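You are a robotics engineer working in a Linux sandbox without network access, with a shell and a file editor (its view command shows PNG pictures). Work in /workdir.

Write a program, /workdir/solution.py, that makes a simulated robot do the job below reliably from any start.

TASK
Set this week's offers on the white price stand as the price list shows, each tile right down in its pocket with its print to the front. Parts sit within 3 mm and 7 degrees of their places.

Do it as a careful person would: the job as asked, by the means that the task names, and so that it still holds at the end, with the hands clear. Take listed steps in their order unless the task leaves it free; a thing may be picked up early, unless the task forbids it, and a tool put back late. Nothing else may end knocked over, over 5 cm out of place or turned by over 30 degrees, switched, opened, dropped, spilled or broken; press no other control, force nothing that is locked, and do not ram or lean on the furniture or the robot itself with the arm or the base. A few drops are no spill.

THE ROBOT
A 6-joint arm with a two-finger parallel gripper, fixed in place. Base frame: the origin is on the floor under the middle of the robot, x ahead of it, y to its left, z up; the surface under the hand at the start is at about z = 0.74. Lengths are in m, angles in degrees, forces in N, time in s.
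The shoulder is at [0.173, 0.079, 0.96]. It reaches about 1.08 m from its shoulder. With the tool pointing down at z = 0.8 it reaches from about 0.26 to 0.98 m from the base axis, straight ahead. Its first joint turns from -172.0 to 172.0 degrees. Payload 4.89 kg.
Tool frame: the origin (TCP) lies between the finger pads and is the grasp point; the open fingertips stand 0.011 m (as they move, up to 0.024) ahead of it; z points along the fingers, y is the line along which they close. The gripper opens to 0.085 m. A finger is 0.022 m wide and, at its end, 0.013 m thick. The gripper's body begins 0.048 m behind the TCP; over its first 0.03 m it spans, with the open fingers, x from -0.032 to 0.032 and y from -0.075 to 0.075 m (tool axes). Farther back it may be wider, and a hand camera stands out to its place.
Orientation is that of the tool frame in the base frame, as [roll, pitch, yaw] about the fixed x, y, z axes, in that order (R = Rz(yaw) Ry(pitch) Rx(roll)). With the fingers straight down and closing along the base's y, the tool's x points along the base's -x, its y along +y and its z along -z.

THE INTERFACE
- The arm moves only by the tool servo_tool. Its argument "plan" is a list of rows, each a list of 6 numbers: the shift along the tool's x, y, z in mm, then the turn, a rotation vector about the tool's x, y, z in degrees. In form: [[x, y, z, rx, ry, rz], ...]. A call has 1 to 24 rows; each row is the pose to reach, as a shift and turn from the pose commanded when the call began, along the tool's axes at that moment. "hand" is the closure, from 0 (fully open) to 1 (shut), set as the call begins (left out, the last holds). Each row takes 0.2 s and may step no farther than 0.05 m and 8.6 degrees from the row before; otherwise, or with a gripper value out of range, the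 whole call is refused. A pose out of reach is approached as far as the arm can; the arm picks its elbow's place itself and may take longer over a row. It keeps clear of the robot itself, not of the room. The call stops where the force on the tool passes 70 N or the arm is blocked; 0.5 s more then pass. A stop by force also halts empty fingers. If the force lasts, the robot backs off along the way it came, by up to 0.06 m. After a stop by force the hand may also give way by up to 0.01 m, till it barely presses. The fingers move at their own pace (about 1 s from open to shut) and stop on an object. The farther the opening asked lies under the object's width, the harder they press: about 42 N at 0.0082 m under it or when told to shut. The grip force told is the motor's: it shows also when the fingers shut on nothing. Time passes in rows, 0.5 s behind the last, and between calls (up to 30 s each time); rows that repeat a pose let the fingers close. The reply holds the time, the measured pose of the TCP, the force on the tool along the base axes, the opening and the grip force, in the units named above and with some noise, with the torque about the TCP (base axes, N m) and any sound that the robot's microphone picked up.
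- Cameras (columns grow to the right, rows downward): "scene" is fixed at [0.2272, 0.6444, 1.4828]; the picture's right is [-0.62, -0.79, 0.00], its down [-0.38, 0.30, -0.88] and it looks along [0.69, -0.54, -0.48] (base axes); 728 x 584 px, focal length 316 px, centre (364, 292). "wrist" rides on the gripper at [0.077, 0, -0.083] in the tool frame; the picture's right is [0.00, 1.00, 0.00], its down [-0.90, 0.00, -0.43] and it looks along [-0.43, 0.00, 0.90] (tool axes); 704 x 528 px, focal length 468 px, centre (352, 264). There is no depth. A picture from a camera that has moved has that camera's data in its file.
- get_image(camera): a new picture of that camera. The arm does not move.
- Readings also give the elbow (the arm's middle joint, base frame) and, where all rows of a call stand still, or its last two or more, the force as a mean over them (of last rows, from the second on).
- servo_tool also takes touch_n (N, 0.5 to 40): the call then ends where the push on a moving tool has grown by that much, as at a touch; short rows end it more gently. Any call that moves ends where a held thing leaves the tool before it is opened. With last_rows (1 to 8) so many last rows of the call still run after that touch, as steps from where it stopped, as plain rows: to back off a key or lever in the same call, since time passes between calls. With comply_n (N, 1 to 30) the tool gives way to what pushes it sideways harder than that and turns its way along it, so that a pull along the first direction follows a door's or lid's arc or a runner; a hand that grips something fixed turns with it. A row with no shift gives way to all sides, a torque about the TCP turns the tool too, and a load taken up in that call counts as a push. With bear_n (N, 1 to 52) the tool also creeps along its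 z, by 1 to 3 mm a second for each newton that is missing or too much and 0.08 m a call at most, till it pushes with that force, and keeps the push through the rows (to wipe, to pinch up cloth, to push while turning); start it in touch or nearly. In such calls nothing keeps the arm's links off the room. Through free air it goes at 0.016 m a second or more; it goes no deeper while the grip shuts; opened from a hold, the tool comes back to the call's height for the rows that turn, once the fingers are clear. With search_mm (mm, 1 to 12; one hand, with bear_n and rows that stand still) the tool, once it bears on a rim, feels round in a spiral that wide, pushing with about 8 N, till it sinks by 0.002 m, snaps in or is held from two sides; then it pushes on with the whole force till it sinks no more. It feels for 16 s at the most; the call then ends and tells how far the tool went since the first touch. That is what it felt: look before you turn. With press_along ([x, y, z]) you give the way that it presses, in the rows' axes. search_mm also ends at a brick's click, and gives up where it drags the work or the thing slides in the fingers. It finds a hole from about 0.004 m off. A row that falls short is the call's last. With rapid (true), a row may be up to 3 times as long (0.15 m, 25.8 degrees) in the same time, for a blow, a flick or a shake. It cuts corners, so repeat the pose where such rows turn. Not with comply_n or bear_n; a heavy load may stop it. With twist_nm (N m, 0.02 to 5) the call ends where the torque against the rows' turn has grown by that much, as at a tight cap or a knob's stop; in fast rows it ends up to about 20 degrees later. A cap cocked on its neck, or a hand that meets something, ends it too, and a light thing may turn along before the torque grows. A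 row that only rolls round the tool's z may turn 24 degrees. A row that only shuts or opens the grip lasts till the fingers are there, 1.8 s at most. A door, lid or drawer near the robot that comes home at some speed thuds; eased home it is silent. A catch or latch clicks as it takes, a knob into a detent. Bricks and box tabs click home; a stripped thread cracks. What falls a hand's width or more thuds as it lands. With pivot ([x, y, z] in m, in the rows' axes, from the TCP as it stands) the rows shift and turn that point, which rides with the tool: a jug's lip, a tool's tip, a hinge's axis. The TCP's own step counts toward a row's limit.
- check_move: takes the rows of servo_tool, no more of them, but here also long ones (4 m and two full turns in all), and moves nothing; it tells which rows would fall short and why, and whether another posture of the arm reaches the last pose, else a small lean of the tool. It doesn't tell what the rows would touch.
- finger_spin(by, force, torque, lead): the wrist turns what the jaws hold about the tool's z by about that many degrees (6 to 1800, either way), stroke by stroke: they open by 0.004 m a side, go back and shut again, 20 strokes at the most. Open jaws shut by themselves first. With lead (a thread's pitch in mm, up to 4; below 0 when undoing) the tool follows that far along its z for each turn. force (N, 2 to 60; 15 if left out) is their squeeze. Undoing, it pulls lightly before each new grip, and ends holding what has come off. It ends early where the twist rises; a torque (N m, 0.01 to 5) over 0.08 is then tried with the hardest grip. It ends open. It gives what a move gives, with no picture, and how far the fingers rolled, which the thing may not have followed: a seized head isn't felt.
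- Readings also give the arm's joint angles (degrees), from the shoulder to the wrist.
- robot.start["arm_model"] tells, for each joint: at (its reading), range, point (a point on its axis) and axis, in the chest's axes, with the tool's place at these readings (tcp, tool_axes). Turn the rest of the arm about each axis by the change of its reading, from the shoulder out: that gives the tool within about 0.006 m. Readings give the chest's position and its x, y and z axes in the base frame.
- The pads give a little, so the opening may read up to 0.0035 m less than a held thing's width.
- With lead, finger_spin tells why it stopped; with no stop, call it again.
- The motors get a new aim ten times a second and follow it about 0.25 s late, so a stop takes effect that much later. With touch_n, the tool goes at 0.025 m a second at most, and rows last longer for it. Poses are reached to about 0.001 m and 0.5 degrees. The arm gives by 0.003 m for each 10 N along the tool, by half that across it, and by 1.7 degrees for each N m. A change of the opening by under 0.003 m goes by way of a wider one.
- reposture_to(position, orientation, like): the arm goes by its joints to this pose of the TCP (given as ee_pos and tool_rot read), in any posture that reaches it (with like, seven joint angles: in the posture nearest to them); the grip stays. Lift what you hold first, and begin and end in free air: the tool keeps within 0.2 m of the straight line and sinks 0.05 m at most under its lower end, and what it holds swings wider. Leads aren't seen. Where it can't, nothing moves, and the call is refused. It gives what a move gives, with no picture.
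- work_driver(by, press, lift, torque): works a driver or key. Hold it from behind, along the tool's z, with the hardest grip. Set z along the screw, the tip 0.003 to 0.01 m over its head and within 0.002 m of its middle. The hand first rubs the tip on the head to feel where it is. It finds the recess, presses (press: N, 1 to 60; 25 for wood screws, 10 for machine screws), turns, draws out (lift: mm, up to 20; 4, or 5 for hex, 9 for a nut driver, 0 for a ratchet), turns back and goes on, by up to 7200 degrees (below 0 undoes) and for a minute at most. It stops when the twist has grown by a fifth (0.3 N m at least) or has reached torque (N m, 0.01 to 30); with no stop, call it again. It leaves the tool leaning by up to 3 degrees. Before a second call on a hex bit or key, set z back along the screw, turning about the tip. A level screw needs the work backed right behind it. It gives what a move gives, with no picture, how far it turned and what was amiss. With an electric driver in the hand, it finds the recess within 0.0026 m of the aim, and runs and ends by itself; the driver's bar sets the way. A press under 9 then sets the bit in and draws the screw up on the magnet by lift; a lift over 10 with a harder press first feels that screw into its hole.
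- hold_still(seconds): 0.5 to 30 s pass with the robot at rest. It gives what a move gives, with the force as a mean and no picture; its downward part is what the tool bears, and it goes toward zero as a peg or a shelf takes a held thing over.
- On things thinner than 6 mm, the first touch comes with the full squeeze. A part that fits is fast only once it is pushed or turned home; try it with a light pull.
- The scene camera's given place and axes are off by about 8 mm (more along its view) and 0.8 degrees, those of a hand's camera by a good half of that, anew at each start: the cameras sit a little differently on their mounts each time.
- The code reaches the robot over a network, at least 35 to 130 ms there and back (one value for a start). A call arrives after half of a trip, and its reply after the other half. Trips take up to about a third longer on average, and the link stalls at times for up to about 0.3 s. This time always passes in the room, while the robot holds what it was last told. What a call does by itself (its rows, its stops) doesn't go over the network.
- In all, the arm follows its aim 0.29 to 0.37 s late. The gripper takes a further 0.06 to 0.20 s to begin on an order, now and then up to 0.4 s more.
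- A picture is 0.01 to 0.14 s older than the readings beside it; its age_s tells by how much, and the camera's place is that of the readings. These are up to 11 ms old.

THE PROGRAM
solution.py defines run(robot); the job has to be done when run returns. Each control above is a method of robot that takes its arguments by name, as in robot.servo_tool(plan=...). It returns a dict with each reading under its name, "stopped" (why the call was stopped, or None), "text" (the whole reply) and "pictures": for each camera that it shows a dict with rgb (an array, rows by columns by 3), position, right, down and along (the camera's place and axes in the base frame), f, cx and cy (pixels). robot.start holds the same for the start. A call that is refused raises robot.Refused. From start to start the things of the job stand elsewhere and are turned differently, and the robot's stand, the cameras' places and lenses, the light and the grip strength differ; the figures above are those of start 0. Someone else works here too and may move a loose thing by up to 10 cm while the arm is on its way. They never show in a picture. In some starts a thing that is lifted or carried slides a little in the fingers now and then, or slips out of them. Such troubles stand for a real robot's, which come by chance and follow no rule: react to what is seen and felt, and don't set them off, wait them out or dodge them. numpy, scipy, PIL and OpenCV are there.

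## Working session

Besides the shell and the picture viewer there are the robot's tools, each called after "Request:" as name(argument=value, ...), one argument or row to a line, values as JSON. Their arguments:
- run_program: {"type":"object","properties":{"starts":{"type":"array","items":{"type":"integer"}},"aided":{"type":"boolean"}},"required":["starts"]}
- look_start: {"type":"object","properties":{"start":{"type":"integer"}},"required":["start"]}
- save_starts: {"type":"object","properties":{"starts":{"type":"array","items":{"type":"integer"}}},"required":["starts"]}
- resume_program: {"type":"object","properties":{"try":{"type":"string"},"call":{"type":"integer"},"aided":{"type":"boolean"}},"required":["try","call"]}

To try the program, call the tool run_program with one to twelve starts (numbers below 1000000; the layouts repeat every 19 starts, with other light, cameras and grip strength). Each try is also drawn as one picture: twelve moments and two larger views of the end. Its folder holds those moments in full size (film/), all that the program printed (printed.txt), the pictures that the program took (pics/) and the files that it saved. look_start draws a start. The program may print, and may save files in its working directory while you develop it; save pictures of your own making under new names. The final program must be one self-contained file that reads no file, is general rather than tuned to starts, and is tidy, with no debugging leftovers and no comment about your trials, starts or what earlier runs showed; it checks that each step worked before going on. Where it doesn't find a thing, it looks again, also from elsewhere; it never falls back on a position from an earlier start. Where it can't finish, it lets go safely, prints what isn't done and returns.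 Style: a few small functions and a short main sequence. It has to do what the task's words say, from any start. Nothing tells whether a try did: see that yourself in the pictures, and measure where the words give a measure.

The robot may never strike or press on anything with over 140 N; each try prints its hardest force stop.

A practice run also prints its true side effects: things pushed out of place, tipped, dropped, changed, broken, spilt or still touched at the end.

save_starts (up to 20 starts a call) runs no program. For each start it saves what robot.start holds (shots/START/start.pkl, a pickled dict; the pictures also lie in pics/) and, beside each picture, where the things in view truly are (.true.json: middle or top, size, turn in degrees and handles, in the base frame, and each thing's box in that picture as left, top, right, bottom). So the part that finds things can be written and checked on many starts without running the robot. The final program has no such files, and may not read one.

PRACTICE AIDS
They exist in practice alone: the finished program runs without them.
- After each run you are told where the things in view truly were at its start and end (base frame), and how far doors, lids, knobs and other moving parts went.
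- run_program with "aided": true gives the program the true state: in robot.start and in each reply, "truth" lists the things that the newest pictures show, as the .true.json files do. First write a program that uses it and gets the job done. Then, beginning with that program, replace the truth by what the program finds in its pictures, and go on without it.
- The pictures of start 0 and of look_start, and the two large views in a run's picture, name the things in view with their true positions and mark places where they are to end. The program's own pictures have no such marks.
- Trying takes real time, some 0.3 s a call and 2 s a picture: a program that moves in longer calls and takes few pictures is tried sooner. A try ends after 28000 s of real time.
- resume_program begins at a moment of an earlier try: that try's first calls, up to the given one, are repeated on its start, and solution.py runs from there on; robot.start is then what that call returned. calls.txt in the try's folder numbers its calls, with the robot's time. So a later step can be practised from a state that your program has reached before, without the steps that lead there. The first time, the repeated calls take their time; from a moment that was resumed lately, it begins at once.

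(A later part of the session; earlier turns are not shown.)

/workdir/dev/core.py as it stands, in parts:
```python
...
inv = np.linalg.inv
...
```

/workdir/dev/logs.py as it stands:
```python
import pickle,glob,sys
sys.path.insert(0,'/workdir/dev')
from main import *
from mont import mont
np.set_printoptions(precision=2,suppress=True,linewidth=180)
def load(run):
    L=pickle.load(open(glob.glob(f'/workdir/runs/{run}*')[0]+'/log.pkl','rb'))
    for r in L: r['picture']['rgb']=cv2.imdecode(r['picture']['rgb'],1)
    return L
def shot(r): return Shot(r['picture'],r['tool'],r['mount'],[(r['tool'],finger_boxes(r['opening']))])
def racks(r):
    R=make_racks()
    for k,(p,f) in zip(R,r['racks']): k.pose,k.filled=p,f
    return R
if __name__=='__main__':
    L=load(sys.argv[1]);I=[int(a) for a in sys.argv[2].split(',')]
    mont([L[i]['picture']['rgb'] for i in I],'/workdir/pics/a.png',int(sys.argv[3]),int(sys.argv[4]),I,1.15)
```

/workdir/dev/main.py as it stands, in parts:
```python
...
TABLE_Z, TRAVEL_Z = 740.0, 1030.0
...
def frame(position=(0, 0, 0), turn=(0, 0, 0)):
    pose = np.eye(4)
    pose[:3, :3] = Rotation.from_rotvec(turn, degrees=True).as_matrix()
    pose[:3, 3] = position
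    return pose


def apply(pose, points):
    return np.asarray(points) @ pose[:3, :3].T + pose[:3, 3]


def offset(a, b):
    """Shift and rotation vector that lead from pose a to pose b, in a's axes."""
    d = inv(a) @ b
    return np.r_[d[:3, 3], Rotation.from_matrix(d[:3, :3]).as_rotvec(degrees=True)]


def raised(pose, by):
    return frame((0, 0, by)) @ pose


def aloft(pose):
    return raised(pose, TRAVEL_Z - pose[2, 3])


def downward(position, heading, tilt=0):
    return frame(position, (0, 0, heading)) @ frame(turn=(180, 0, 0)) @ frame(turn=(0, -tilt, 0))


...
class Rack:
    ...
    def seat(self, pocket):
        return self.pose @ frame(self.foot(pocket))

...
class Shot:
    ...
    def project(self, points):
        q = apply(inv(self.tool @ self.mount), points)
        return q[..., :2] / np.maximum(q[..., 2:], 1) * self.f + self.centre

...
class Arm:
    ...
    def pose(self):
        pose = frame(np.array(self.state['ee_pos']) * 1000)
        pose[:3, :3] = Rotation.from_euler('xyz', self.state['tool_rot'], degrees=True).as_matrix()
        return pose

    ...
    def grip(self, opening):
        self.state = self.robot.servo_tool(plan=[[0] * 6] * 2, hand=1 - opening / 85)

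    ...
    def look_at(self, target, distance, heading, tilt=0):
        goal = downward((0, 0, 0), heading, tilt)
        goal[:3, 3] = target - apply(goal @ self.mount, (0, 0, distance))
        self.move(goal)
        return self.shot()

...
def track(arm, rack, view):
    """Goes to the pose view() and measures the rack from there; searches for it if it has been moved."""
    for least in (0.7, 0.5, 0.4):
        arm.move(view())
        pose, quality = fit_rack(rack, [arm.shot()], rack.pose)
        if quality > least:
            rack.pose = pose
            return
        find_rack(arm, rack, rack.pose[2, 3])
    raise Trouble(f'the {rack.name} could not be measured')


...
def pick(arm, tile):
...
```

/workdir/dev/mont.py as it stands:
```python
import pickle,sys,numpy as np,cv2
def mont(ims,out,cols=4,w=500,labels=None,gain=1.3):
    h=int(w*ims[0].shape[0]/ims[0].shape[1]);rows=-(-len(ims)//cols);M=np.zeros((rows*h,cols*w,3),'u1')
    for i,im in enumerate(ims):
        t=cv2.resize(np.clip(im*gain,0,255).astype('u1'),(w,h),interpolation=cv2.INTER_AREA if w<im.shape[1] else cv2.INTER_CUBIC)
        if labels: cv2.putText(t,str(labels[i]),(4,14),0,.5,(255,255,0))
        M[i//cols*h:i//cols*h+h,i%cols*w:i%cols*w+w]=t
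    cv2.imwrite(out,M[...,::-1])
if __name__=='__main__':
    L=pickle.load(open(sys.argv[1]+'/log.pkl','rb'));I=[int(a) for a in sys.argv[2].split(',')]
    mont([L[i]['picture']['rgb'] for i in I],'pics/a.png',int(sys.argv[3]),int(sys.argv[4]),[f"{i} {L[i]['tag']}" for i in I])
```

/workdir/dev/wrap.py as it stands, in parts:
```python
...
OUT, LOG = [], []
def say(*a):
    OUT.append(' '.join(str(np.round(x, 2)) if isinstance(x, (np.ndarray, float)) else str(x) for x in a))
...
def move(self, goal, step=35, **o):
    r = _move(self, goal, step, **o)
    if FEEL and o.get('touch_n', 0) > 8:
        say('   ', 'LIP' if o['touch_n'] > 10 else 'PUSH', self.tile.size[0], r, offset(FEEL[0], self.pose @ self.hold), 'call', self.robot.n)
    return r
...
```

View /workdir/pics/a.png

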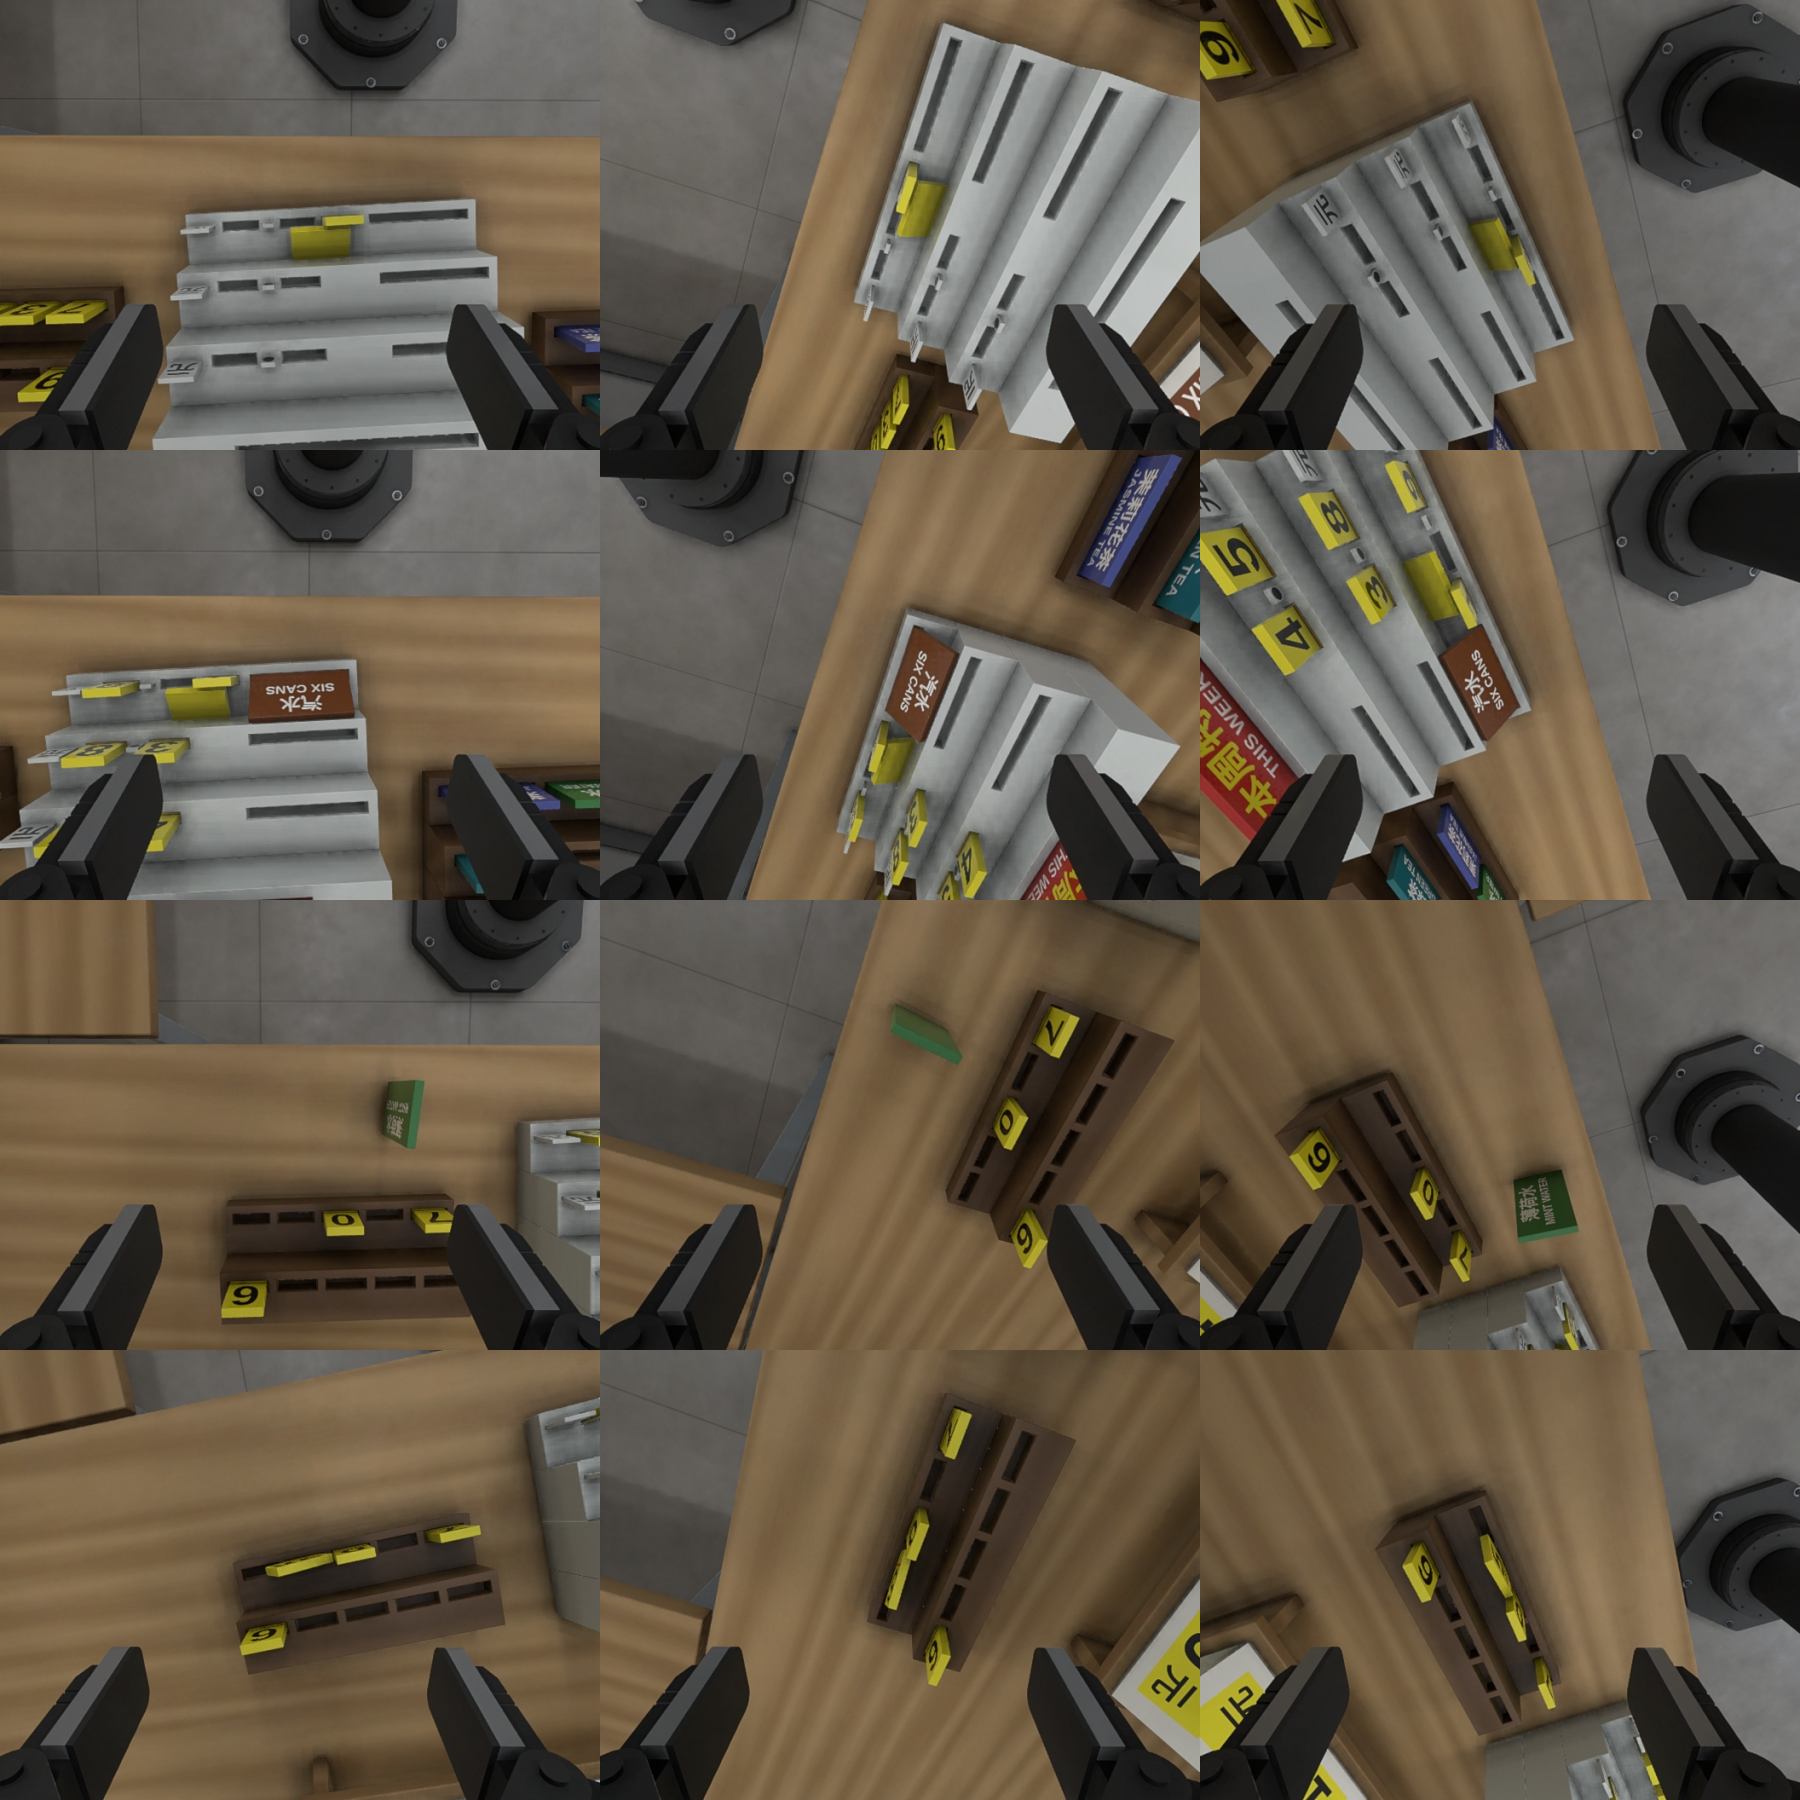

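```bash
cd /workdir; cat > dev/exp3.py <<'E'

import random
VIEWS = (180, -25), (180, 15), (115, 10), (45, 15), (245, 10), (315, 15)
DROPS = []
def set_tile(arm, tile, stand, _set=set_tile):
    if not DROPS: random.seed(int(arm.mount[0, 3] * 1e6)); DROPS.append(random.random() < .5)
    DROPS.append(not DROPS[-1])
    if not DROPS[-1]: return _set(arm, tile, stand)
    home = apply(tile.rack.seat(tile.pocket), (0, 0, 28)); src = tile.rack.seat(tile.pocket)
    try: pick(arm, tile)
    except Trouble as t:
        say('skip', t); arm.move(aloft(arm.aim)); return
    things = LOG[-1]['truth']; name = min(things, key=lambda n: norm(np.array(things[n]['centre']) * 1000 - home))
    dst = stand.seat(tile.goal) @ inv(arm.hold); u = random.random()
    arm.tile = None; on = arm.aim
    if u < .25: kind = 'lift'; arm.move(raised(src @ inv(arm.hold), random.uniform(20, 160))); on = raised(arm.aim, 40)
    elif u < .5:
        kind = 'way'; w = offset(arm.aim, aloft(dst)); f = random.uniform(0, .8); arm.move(arm.aim @ frame(w[:3] * f, w[3:] * f)); on = aloft(dst)
    else:
        kind = 'down'; arm.move(aloft(dst)); track(arm, stand, lambda: aloft(dst)); dst = stand.seat(tile.goal) @ inv(arm.hold)
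        arm.move(raised(dst @ frame((random.gauss(0, 1), random.gauss(0, 1.5), 0)), random.uniform(20, max(30, TRAVEL_Z - dst[2, 3])))); on = arm.aim
    p = arm.pose[:3, 3].copy()
    arm.move(on, hand=1 - 12.5 / 85); arm.move(aloft(arm.aim)); arm.grip(85)
    arm.look_at(np.r_[p[:2], 780], 430, 180, -25); first = len(LOG) - 1
    t = LOG[-1]['truth'].get(name) or {x['name']: x for x in arm.robot.get_image(camera='scene')['truth']}.get(name)
    say('DROP', first, name, kind, p, t and (t['centre'], t['yaw'], t['tilt']))
    LOG[first]['drop'] = dict(name=name, kind=kind, at=p, truth=t, size=tile.size, face=tile.face, colour=tile.colour, goal=tile.goal)
    if t and t['centre'][2] > .7 and t['centre'][0] < .76:
        c = np.array(t['centre']) * 1000 + np.random.randn(3) * 12; c[2] = max(c[2], 810)
        for v in VIEWS: arm.look_at(c, 350, *v)
        LOG[first]['drop']['views'] = list(range(first + 1, len(LOG)))
    arm.move(raised(aloft(downward(arm.aim[:3, 3], 180)), 60))
E
sed -i 's/for least in (0.7, 0.5, 0.4):/for least in (0.5 if arm.tile else 0.65, 0.45, 0.4):/' dev/main.py
cat dev/main.py dev/wrap.py dev/exp3.py > solution.py
```

```text
(no output)
```

Request:
run_program(
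  starts=[0,2,3,4,5,7,11,13],
  aided=true,
)

```text
start 0: the program ran to its end; ended at 689 s after 339 calls; force stops 0; side effects: none; picture: runs/020_start0/film.png
truly, at the start (base frame, m): price stand middle [0.628, -0.218, 0.816], turned -95.0 degrees; six cans nameplate middle [0.575, 0.134, 0.822], turned -87.0 degrees; number one tile middle [0.582, -0.515, 0.822], turned -104.0 degrees; number two tile middle [0.5, -0.633, 0.78], turned -104.0 degrees; number nine tile middle [0.593, -0.471, 0.822], turned -104.0 degrees; mint water nameplate middle [0.525, 0.131, 0.78], turned -87.0 degrees; number three tile middle [0.533, -0.502, 0.78], turned -104.0 degrees; number eight tile middle [0.57, -0.558, 0.822], turned -104.0 degrees; green tea nameplate middle [0.581, 0.024, 0.822], turned -87.0 degrees; number four tile middle [0.559, -0.602, 0.822], turned -104.0 degrees; number five tile middle [0.511, -0.59, 0.78], turned -104.0 degrees; offer header middle [0.628, 0.082, 0.869], turned -87.0 degrees; number seven tile middle [0.544, -0.459, 0.78], turned -104.0 degrees; number zero tile middle [0.522, -0.546, 0.78], turned -104.0 degrees; digit holder middle [0.557, -0.555, 0.774], turned -104.0 degrees; number six tile middle [0.548, -0.646, 0.822], turned -104.0 degrees
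truly, at the end (base frame, m): price stand middle [0.628, -0.218, 0.816], turned -95.0 degrees; six cans nameplate middle [0.559, -0.042, 0.794], turned -93.0 degrees; number one tile middle [0.498, -0.206, 0.744], turned -95.0 degrees; number two tile middle [0.539, -0.244, 0.78], turned -96.0 degrees; number nine tile middle [0.534, -0.3, 0.78], turned -95.0 degrees; mint water nameplate middle [0.599, -0.129, 0.822], turned -95.0 degrees; number three tile middle [0.589, -0.248, 0.822], turned -95.0 degrees; number eight tile middle [0.583, -0.304, 0.822], turned -95.0 degrees; green tea nameplate middle [0.581, 0.024, 0.822], turned -88.0 degrees; number four tile middle [0.638, -0.253, 0.864], turned -95.0 degrees; number five tile middle [0.63, -0.306, 0.878], turned -95.0 degrees; offer header middle [0.691, -0.224, 0.911], turned -95.0 degrees; jasmine tea nameplate middle [0.531, 0.021, 0.78], turned -87.0 degrees; number seven tile middle [0.544, -0.459, 0.78], turned -104.0 degrees; name holder middle [0.589, 0.08, 0.795], turned -87.0 degrees; number zero tile middle [0.522, -0.546, 0.78], turned -104.0 degrees

start 2: the program ran to its end; ended at 686 s after 335 calls; force stops 0; side effects: none; picture: runs/020_start2/film.png
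truly, at the start (base frame, m): price stand middle [0.72, -0.179, 0.816], turned -94.0 degrees; six cans nameplate middle [0.725, 0.182, 0.822], turned -126.0 degrees; number one tile middle [0.676, -0.441, 0.822], turned -72.0 degrees; number two tile middle [0.671, -0.585, 0.78], turned -72.0 degrees; number nine tile middle [0.662, -0.399, 0.822], turned -72.0 degrees; mint water nameplate middle [0.685, 0.211, 0.78], turned -126.0 degrees; number three tile middle [0.628, -0.457, 0.78], turned -72.0 degrees; number eight tile middle [0.69, -0.484, 0.822], turned -72.0 degrees; green tea nameplate middle [0.661, 0.093, 0.822], turned -126.0 degrees; number four tile middle [0.704, -0.527, 0.822], turned -72.0 degrees; number five tile middle [0.657, -0.543, 0.78], turned -72.0 degrees; offer header middle [0.734, 0.108, 0.869], turned -126.0 degrees
truly, at the end (base frame, m): price stand middle [0.72, -0.179, 0.816], turned -94.0 degrees; number one tile middle [0.65, -0.157, 0.788], turned -94.0 degrees; number two tile middle [0.631, -0.207, 0.78], turned -94.0 degrees; number nine tile middle [0.643, -0.263, 0.785], turned -94.0 degrees; mint water nameplate middle [0.689, -0.09, 0.822], turned -94.0 degrees; number three tile middle [0.681, -0.21, 0.822], turned -94.0 degrees; number eight tile middle [0.693, -0.267, 0.827], turned -94.0 degrees; green tea nameplate middle [0.739, -0.093, 0.864], turned -94.0 degrees; number four tile middle [0.731, -0.213, 0.864], turned -93.0 degrees; number five tile middle [0.726, -0.273, 0.872], turned -92.0 degrees; offer header middle [0.783, -0.182, 0.911], turned -94.0 degrees; number seven tile middle [0.614, -0.415, 0.78], turned -72.0 degrees; jasmine tea nameplate middle [0.62, 0.122, 0.78], turned -126.0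 degrees; name holder middle [0.702, 0.131, 0.795], turned -126.0 degrees; number zero tile middle [0.643, -0.5, 0.78], turned -72.0 degrees; digit holder middle [0.677, -0.489, 0.774], turned -72.0 degrees

start 3: the program ran to its end; ended at 706 s after 335 calls; force stops 0; side effects: none; picture: runs/020_start3/film.png
truly, at the start (base frame, m): price stand middle [0.574, -0.275, 0.816], turned -93.0 degrees; six cans nameplate middle [0.573, 0.118, 0.822], turned -88.0 degrees; number one tile middle [0.484, -0.523, 0.822], turned -68.0 degrees; number two tile middle [0.488, -0.667, 0.78], turned -68.0 degrees; number nine tile middle [0.467, -0.481, 0.822], turned -68.0 degrees; mint water nameplate middle [0.523, 0.116, 0.78], turned -88.0 degrees; number three tile middle [0.438, -0.542, 0.78], turned -68.0 degrees; number eight tile middle [0.501, -0.565, 0.822], turned -68.0 degrees; green tea nameplate middle [0.577, 0.008, 0.822], turned -88.0 degrees; number four tile middle [0.518, -0.606, 0.822], turned -68.0 degrees; number five tile middle [0.471, -0.625, 0.78], turned -68.0 degrees; offer header middle [0.625, 0.065, 0.869], turned -88.0 degrees; jasmine tea nameplate middle [0.527, 0.006, 0.78], turned -88.0 degrees; number seven tile middle [0.421, -0.5, 0.78], turned -68.0 degrees
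truly, at the end (base frame, m): price stand middle [0.574, -0.275, 0.816], turned -93.0 degrees; six cans nameplate middle [0.437, -0.192, 0.744], turned -94.0 degrees; number one tile middle [0.441, -0.278, 0.744], turned -57.0 degrees; number two tile middle [0.486, -0.303, 0.78], turned -93.0 degrees; number nine tile middle [0.483, -0.359, 0.78], turned -93.0 degrees; mint water nameplate middle [0.543, -0.187, 0.822], turned -93.0 degrees; number three tile middle [0.536, -0.306, 0.822], turned -93.0 degrees; number eight tile middle [0.501, -0.566, 0.822], turned -66.0 degrees; green tea nameplate middle [0.628, -0.114, 0.787], turned 78.0 degrees; number four tile middle [0.586, -0.309, 0.864], turned -93.0 degrees; number five tile middle [0.471, -0.624, 0.78], turned -68.0 degrees; offer header middle [0.638, -0.278, 0.911], turned -93.0 degrees; number seven tile middle [0.421, -0.5, 0.78], turned -68.0 degrees; jasmine tea nameplate middle [0.527, 0.006, 0.78], turned -88.0 degrees; digit holder middle [0.488, -0.57, 0.774], turned -68.0 degrees; number zero tile middle [0.455, -0.583, 0.78], turned -68.0 degrees

start 4: the program ran to its end; ended at 693 s after 316 calls; force stops 0; side effects: ps on the floor; picture: runs/020_start4/film.png
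truly, at the start (base frame, m): price stand middle [0.488, -0.306, 0.816], turned 170.0 degrees; six cans nameplate middle [0.564, 0.019, 0.822], turned -105.0 degrees; number one tile middle [0.532, -0.544, 0.822], turned -74.0 degrees; number two tile middle [0.522, -0.687, 0.78], turned -74.0 degrees; number nine tile middle [0.52, -0.501, 0.822], turned -74.0 degrees; mint water nameplate middle [0.516, 0.032, 0.78], turned -105.0 degrees; number three tile middle [0.484, -0.558, 0.78], turned -74.0 degrees; number eight tile middle [0.545, -0.587, 0.822], turned -74.0 degrees; green tea nameplate middle [0.536, -0.088, 0.822], turned -105.0 degrees; number four tile middle [0.558, -0.63, 0.822], turned -74.0 degrees; number five tile middle [0.51, -0.644, 0.78], turned -74.0 degrees; offer header middle [0.598, -0.048, 0.869], turned -105.0 degrees; number seven tile middle [0.472, -0.515, 0.78], turned -74.0 degrees; jasmine tea nameplate middle [0.487, -0.075, 0.78], turned -105.0 degrees; number zero tile middle [0.497, -0.601, 0.78], turned -74.0 degrees
truly, at the end (base frame, m): price stand middle [0.488, -0.306, 0.816], turned 170.0 degrees; six cans nameplate middle [0.586, -0.251, 0.785], turned 170.0 degrees; number one tile middle [0.505, -0.222, 0.779], turned 170.0 degrees; number two tile middle [0.41, -0.096, 0.744], turned -54.0 degrees; number nine tile middle [0.41, -0.226, 0.792], turned 170.0 degrees; mint water nameplate middle [0.579, -0.285, 0.822], turned 170.0 degrees; number three tile middle [0.461, -0.264, 0.822], turned 171.0 degrees; green tea nameplate middle [0.549, -0.107, 0.836], turned -117.0 degrees; number four tile middle [0.452, -0.314, 0.864], turned 171.0 degrees; number five tile middle [0.511, -0.644, 0.78], turned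 -74.0 degrees; offer header middle [0.477, -0.368, 0.911], turned 170.0 degrees; jasmine tea nameplate middle [0.487, -0.075, 0.78], turned -105.0 degrees; name holder middle [0.561, -0.037, 0.795], turned -105.0 degrees; price list middle [0.789, -0.455, 0.953], turned -91.0 degrees; number seven tile middle [0.472, -0.515, 0.78], turned -73.0 degrees
TROUBLE the digit for step 1, +34 mm from the middle something was in the way 73 [ 472. -210.  859.]
TROUBLE the digit for step 1, +34 mm from the middle something was in the way 78 [ 472. -209.  859.]
TROUBLE the digit for step 1, +34 mm from the middle something was in the way 83 [ 471. -210.  859.]
TROUBLE the digit for step 1, +34 mm from the middle something was in the way 88 [ 471. -209.  858.]
TROUBLE the digit for step 2, +34 mm from the middle the fingers met something on the way down 132 [ 487. -557.  830.]

start 5: the program ran to its end; ended at 733 s after 348 calls; force stops 0; side effects: none; picture: runs/020_start5/film.png
truly, at the start (base frame, m): price stand middle [0.596, -0.164, 0.816], turned -93.0 degrees; six cans nameplate middle [0.561, 0.189, 0.822], turned -96.0 degrees; number one tile middle [0.728, -0.474, 0.822], turned -98.0 degrees; number two tile middle [0.66, -0.601, 0.78], turned -98.0 degrees; number nine tile middle [0.734, -0.429, 0.822], turned -98.0 degrees; mint water nameplate middle [0.512, 0.194, 0.78], turned -96.0 degrees; number three tile middle [0.678, -0.468, 0.78], turned -98.0 degrees; number eight tile middle [0.722, -0.519, 0.822], turned -98.0 degrees; green tea nameplate middle [0.55, 0.079, 0.822], turned -96.0 degrees; number four tile middle [0.716, -0.563, 0.822], turned -98.0 degrees; number five tile middle [0.666, -0.557, 0.78], turned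 -98.0 degrees; offer header middle [0.606, 0.129, 0.869], turned -96.0 degrees
truly, at the end (base frame, m): price stand middle [0.596, -0.164, 0.816], turned -93.0 degrees; six cans nameplate middle [0.515, -0.073, 0.78], turned -93.0 degrees; number one tile middle [0.47, -0.223, 0.744], turned 9.0 degrees; number two tile middle [0.508, -0.193, 0.78], turned -93.0 degrees; number nine tile middle [0.733, -0.429, 0.822], turned -97.0 degrees; mint water nameplate middle [0.565, -0.076, 0.822], turned -93.0 degrees; number three tile middle [0.558, -0.196, 0.822], turned -93.0 degrees; number eight tile middle [0.555, -0.245, 0.827], turned -92.0 degrees; green tea nameplate middle [0.55, 0.08, 0.822], turned -96.0 degrees; number four tile middle [0.608, -0.199, 0.864], turned -93.0 degrees; number five tile middle [0.558, -0.266, 0.832], turned -131.0 degrees; offer header middle [0.66, -0.167, 0.911], turned -93.0 degrees; jasmine tea nameplate middle [0.501, 0.084, 0.78], turned -96.0 degrees; name holder middle [0.567, 0.133, 0.795], turned -96.0 degrees; number seven tile middle [0.684, -0.423, 0.78], turned -98.0 degrees

start 7: the program ran to its end; ended at 696 s after 346 calls; force stops 0; side effects: none; picture: runs/020_start7/film.png
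truly, at the start (base frame, m): price stand middle [0.592, -0.113, 0.816], turned -95.0 degrees; six cans nameplate middle [0.521, 0.254, 0.822], turned -93.0 degrees; number one tile middle [0.514, -0.364, 0.822], turned -89.0 degrees; number two tile middle [0.467, -0.5, 0.78], turned -89.0 degrees; number nine tile middle [0.513, -0.319, 0.822], turned -89.0 degrees; mint water nameplate middle [0.471, 0.256, 0.78], turned -93.0 degrees; number three tile middle [0.464, -0.365, 0.78], turned -89.0 degrees; number eight tile middle [0.515, -0.409, 0.822], turned -89.0 degrees; green tea nameplate middle [0.515, 0.144, 0.822], turned -93.0 degrees; number four tile middle [0.516, -0.454, 0.822], turned -89.0 degrees; number five tile middle [0.466, -0.455, 0.78], turned -89.0 degrees; offer header middle [0.568, 0.196, 0.869], turned -93.0 degrees; name holder middle [0.529, 0.198, 0.795], turned -93.0 degrees; jasmine tea nameplate middle [0.465, 0.146, 0.78], turned -93.0 degrees
truly, at the end (base frame, m): price stand middle [0.592, -0.113, 0.816], turned -95.0 degrees; six cans nameplate middle [0.514, -0.019, 0.78], turned -95.0 degrees; number one tile middle [0.462, -0.056, 0.744], turned 20.0 degrees; number two tile middle [0.503, -0.139, 0.78], turned -95.0 degrees; number nine tile middle [0.608, 0.045, 0.757], turned 180.0 degrees; mint water nameplate middle [0.564, -0.024, 0.822], turned -95.0 degrees; number three tile middle [0.553, -0.143, 0.822], turned -95.0 degrees; number eight tile middle [0.563, -0.2, 0.827], turned -95.0 degrees; green tea nameplate middle [0.629, -0.03, 0.869], turned -95.0 degrees; number four tile middle [0.602, -0.148, 0.864], turned -95.0 degrees; number five tile middle [0.588, -0.208, 0.876], turned -82.0 degrees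; offer header middle [0.655, -0.119, 0.911], turned -95.0 degrees; number seven tile middle [0.463, -0.32, 0.78], turned -89.0 degrees; jasmine tea nameplate middle [0.465, 0.146, 0.78], turned -93.0 degrees; number zero tile middle [0.465, -0.41, 0.78], turned -89.0 degrees; name holder middle [0.529, 0.198, 0.795], turned -93.0 degrees

start 11: the program ran to its end; ended at 770 s after 356 calls; force stops 0; side effects: none; picture: runs/020_start11/film.png
truly, at the start (base frame, m): price stand middle [0.466, -0.332, 0.816], turned -90.0 degrees; six cans nameplate middle [0.518, 0.025, 0.822], turned -108.0 degrees; number one tile middle [0.592, -0.612, 0.822], turned -108.0 degrees; number two tile middle [0.503, -0.725, 0.78], turned -108.0 degrees; number nine tile middle [0.606, -0.57, 0.822], turned -108.0 degrees; mint water nameplate middle [0.471, 0.04, 0.78], turned -108.0 degrees; number three tile middle [0.545, -0.597, 0.78], turned -108.0 degrees; number eight tile middle [0.578, -0.655, 0.822], turned -108.0 degrees; green tea nameplate middle [0.485, -0.08, 0.822], turned -108.0 degrees; number four tile middle [0.564, -0.698, 0.822], turned -108.0 degrees; number five tile middle [0.517, -0.682, 0.78], turned -108.0 degrees; offer header middle [0.549, -0.043, 0.869], turned -108.0 degrees
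truly, at the end (base frame, m): price stand middle [0.466, -0.332, 0.816], turned -90.0 degrees; number one tile middle [0.4, -0.324, 0.791], turned -90.0 degrees; number two tile middle [0.38, -0.366, 0.78], turned -90.0 degrees; number nine tile middle [0.38, -0.422, 0.78], turned -90.0 degrees; mint water nameplate middle [0.43, -0.246, 0.822], turned -90.0 degrees; number three tile middle [0.43, -0.366, 0.822], turned -90.0 degrees; number eight tile middle [0.43, -0.422, 0.822], turned -90.0 degrees; green tea nameplate middle [0.48, -0.246, 0.864], turned -90.0 degrees; number four tile middle [0.48, -0.366, 0.864], turned -90.0 degrees; number five tile middle [0.491, -0.511, 0.768], turned -96.0 degrees; offer header middle [0.53, -0.332, 0.911], turned -90.0 degrees; jasmine tea nameplate middle [0.437, -0.065, 0.78], turned -108.0 degrees; number seven tile middle [0.559, -0.554, 0.78], turned -108.0 degrees; name holder middle [0.512, -0.031, 0.795], turned -108.0 degrees
TROUBLE the nameplate for step 2, -86 mm from the middle something was in the way 304 [ 424. -245.  871.]

start 13: the program ran to its end; ended at 691 s after 326 calls; force stops 0; side effects: none; picture: runs/020_start13/film.png
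truly, at the start (base frame, m): price stand middle [0.562, -0.224, 0.816], turned -155.0 degrees; six cans nameplate middle [0.512, 0.123, 0.822], turned -84.0 degrees; number one tile middle [0.504, -0.492, 0.822], turned -63.0 degrees; number two tile middle [0.521, -0.635, 0.78], turned -63.0 degrees; number nine tile middle [0.483, -0.452, 0.822], turned -63.0 degrees; mint water nameplate middle [0.462, 0.118, 0.78], turned -84.0 degrees; number three tile middle [0.459, -0.515, 0.78], turned -63.0 degrees; number eight tile middle [0.524, -0.533, 0.822], turned -63.0 degrees; green tea nameplate middle [0.523, 0.014, 0.822], turned -84.0 degrees; number four tile middle [0.545, -0.573, 0.822], turned -63.0 degrees; number five tile middle [0.5, -0.595, 0.78], turned -63.0 degrees; offer header middle [0.567, 0.073, 0.869], turned -84.0 degrees; jasmine tea nameplate middle [0.473, 0.009, 0.78], turned -84.0 degrees; number seven tile middle [0.439, -0.475, 0.78], turned -63.0 degrees; price list middle [0.847, -0.42, 0.953], turned -90.0 degrees; digit holder middle [0.512, -0.539, 0.774], turned -63.0 degrees
truly, at the end (base frame, m): price stand middle [0.562, -0.224, 0.816], turned -155.0 degrees; six cans nameplate middle [0.603, -0.109, 0.78], turned -155.0 degrees; number one tile middle [0.533, -0.142, 0.78], turned -155.0 degrees; number two tile middle [0.494, -0.16, 0.78], turned -155.0 degrees; number nine tile middle [0.444, -0.184, 0.78], turned -155.0 degrees; mint water nameplate middle [0.578, -0.07, 0.758], turned -169.0 degrees; number three tile middle [0.511, -0.207, 0.826], turned -155.0 degrees; number eight tile middle [0.466, -0.229, 0.822], turned -155.0 degrees; green tea nameplate middle [0.646, -0.199, 0.864], turned -154.0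 degrees; number four tile middle [0.541, -0.329, 0.92], turned -133.0 degrees; number five tile middle [0.487, -0.274, 0.864], turned -155.0 degrees; offer header middle [0.589, -0.281, 0.911], turned -155.0 degrees; jasmine tea nameplate middle [0.473, 0.009, 0.78], turned -84.0 degrees; name holder middle [0.529, 0.07, 0.795], turned -84.0 degrees
```

```bash
cd /workdir; cat > dev/drops.py <<'E'
from logs import *
import os
def all_drops(prefix='020'):
    D=[]
    for d in sorted(glob.glob(f'/workdir/runs/{prefix}*')):
        L=pickle.load(open(d+'/log.pkl','rb'))
        for r in L: r['picture']['rgb']=cv2.imdecode(r['picture']['rgb'],1)
        D+=[(os.path.basename(d),i,L) for i,r in enumerate(L) if 'drop' in r]
    return D
if __name__=='__main__':
    ims=[];lab=[]
    for k,(n,i,L) in enumerate(all_drops()):
        d=L[i]['drop'];t=d['truth']
        print(k,n[4:],d['name'][:12],d['kind'],t and (t['centre'],t['tilt']))
        if t is None: continue
        r=L[d['views'][2]] if 'views' in d else L[i]
        q=shot(r).project(np.array(t['centre'])*1000).astype(int)
        im=np.pad(r['picture']['rgb'],((200,200),(200,200),(0,0)))[q[1]+80:q[1]+320,q[0]+80:q[0]+320]
        ims.append(im);lab.append(f"{k} {d['name'].replace('number ','')[:5]} {d['kind']}")
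    mont(ims,'/workdir/pics/a.png',8,240,lab,1.2)
E
python3 dev/drops.py | awk '{printf "%s | ", $0; if (NR%2==0) print ""}'
```

```text
0 start0 number one t down ([0.498, -0.206, 0.744], 90) | 1 start0 number nine  down ([0.534, -0.3, 0.78], 0) | 
2 start0 number eight down ([0.584, -0.309, 0.829], 12) | 3 start0 number five  down ([0.63, -0.306, 0.878], 0) | 
4 start0 six cans nam way ([0.559, -0.042, 0.794], 0) | 5 start0 green tea na lift ([0.581, 0.024, 0.822], 0) | 
6 start11 number one t down ([0.4, -0.324, 0.791], 34) | 7 start11 number nine  down ([0.38, -0.422, 0.78], 0) | 
8 start11 number eight down ([0.43, -0.422, 0.822], 0) | 9 start11 number five  way ([0.491, -0.511, 0.768], 0) | 
10 start11 six cans nam lift ([0.532, 0.019, 0.826], 36) | 11 start11 green tea na down ([0.48, -0.246, 0.864], 0) | 
12 start13 number two t down ([0.494, -0.16, 0.78], 0) | 13 start13 number three down ([0.511, -0.207, 0.826], 38) | 
14 start13 number four  way ([0.541, -0.329, 0.92], 0) | 15 start13 offer header down ([0.589, -0.281, 0.911], 0) | 
16 start13 mint water n way ([0.578, -0.07, 0.758], 60) | 17 start2 number one t down ([0.65, -0.157, 0.788], 41) | 
18 start2 number nine  down ([0.643, -0.263, 0.785], 39) | 19 start2 number eight down ([0.693, -0.267, 0.827], 39) | 
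20 start2 number five  down ([0.726, -0.274, 0.872], 18) | 21 start2 six cans nam lift ([0.726, 0.183, 0.822], 0) | 
22 start2 green tea na down ([0.739, -0.093, 0.864], 0) | 23 start3 number one t down ([0.441, -0.278, 0.744], 90) | 
24 start3 number nine  down ([0.483, -0.359, 0.78], 0) | 25 start3 number eight lift ([0.501, -0.566, 0.822], 0) | 
26 start3 number five  lift ([0.471, -0.624, 0.78], 0) | 27 start3 six cans nam down ([0.437, -0.192, 0.744], 90) | 
28 start3 green tea na way ([0.628, -0.114, 0.787], 90) | 29 start4 number one t down ([0.505, -0.221, 0.779], 64) | 
30 start4 number nine  down ([0.41, -0.226, 0.792], 32) | 31 start4 number eight way ([-0.931, -0.24, 0.004], 90) | 
32 start4 six cans nam down ([0.586, -0.251, 0.785], 39) | 33 start4 green tea na way ([0.549, -0.107, 0.836], 0) | 
34 start5 number one t down ([0.47, -0.223, 0.744], 90) | 35 start5 number nine  lift ([0.733, -0.429, 0.822], 0) | 
36 start5 number eight down ([0.555, -0.245, 0.826], 29) | 37 start5 number five  down ([0.558, -0.265, 0.833], 74) | 
38 start5 six cans nam down ([0.515, -0.073, 0.78], 0) | 39 start5 green tea na lift ([0.55, 0.08, 0.822], 0) | 
40 start7 number one t down ([0.462, -0.056, 0.744], 90) | 41 start7 number nine  way ([0.608, 0.045, 0.757], 90) | 
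42 start7 number eight down ([0.563, -0.2, 0.827], 39) | 43 start7 number five  down ([0.588, -0.207, 0.876], 43) | 
44 start7 six cans nam down ([0.514, -0.019, 0.78], 0) | 45 start7 green tea na down ([0.629, -0.03, 0.869], 39) | Traceback (most recent call last):
  File "/workdir/dev/drops.py", line 20, in <module>
    mont(ims,'/workdir/pics/a.png',8,240,lab,1.2)
    ~~~~^^^^^^^^^^^^^^^^^^^^^^^^^^^^^^^^^^^^^^^^^
  File "/workdir/dev/mont.py", line 5, in mont
    t=cv2.resize(np.clip(im*gain,0,255).astype('u1'),(w,h),interpolation=cv2.INTER_AREA if w<im.shape[1] else cv2.INTER_CUBIC)
cv2.error: OpenCV(4.12.0) /io/opencv/modules/imgproc/src/resize.cpp:4208: error: (-215:Assertion failed) !ssize.empty() in function 'resize'
```

View /workdir/pics/a.png

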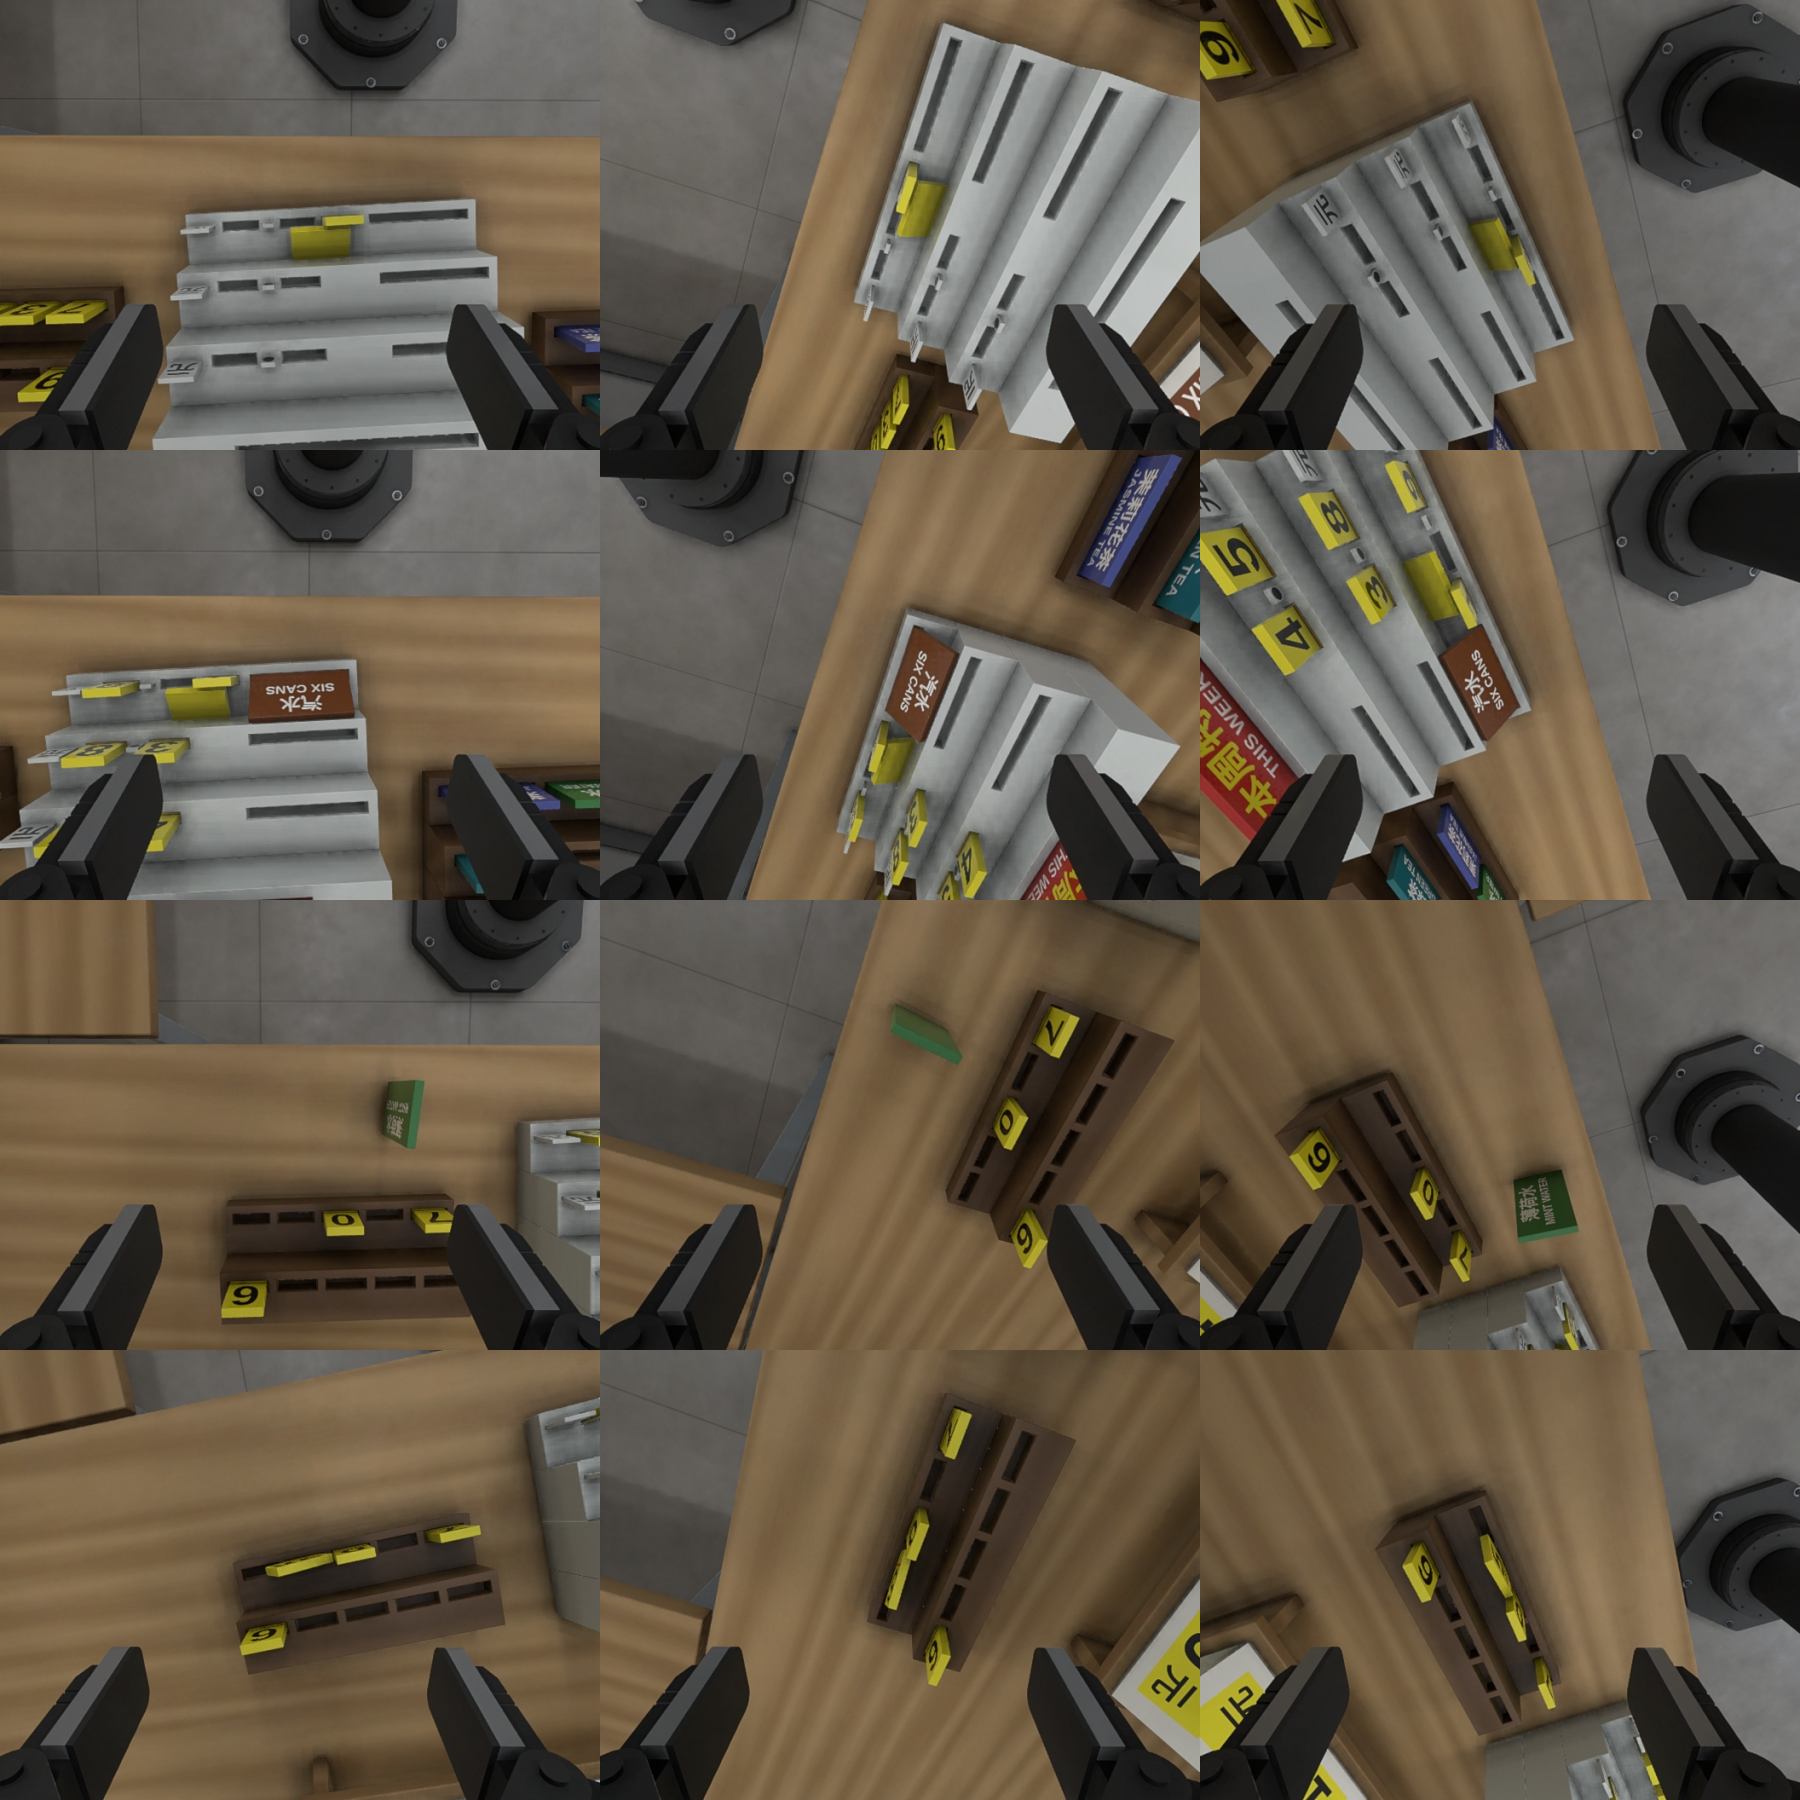

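```bash
cd /workdir; sed -i "s/if t is None: continue/if t is None or t['centre'][2]<.7: continue/" dev/drops.py; python3 dev/drops.py >/dev/null
```

```text
(no output)
```

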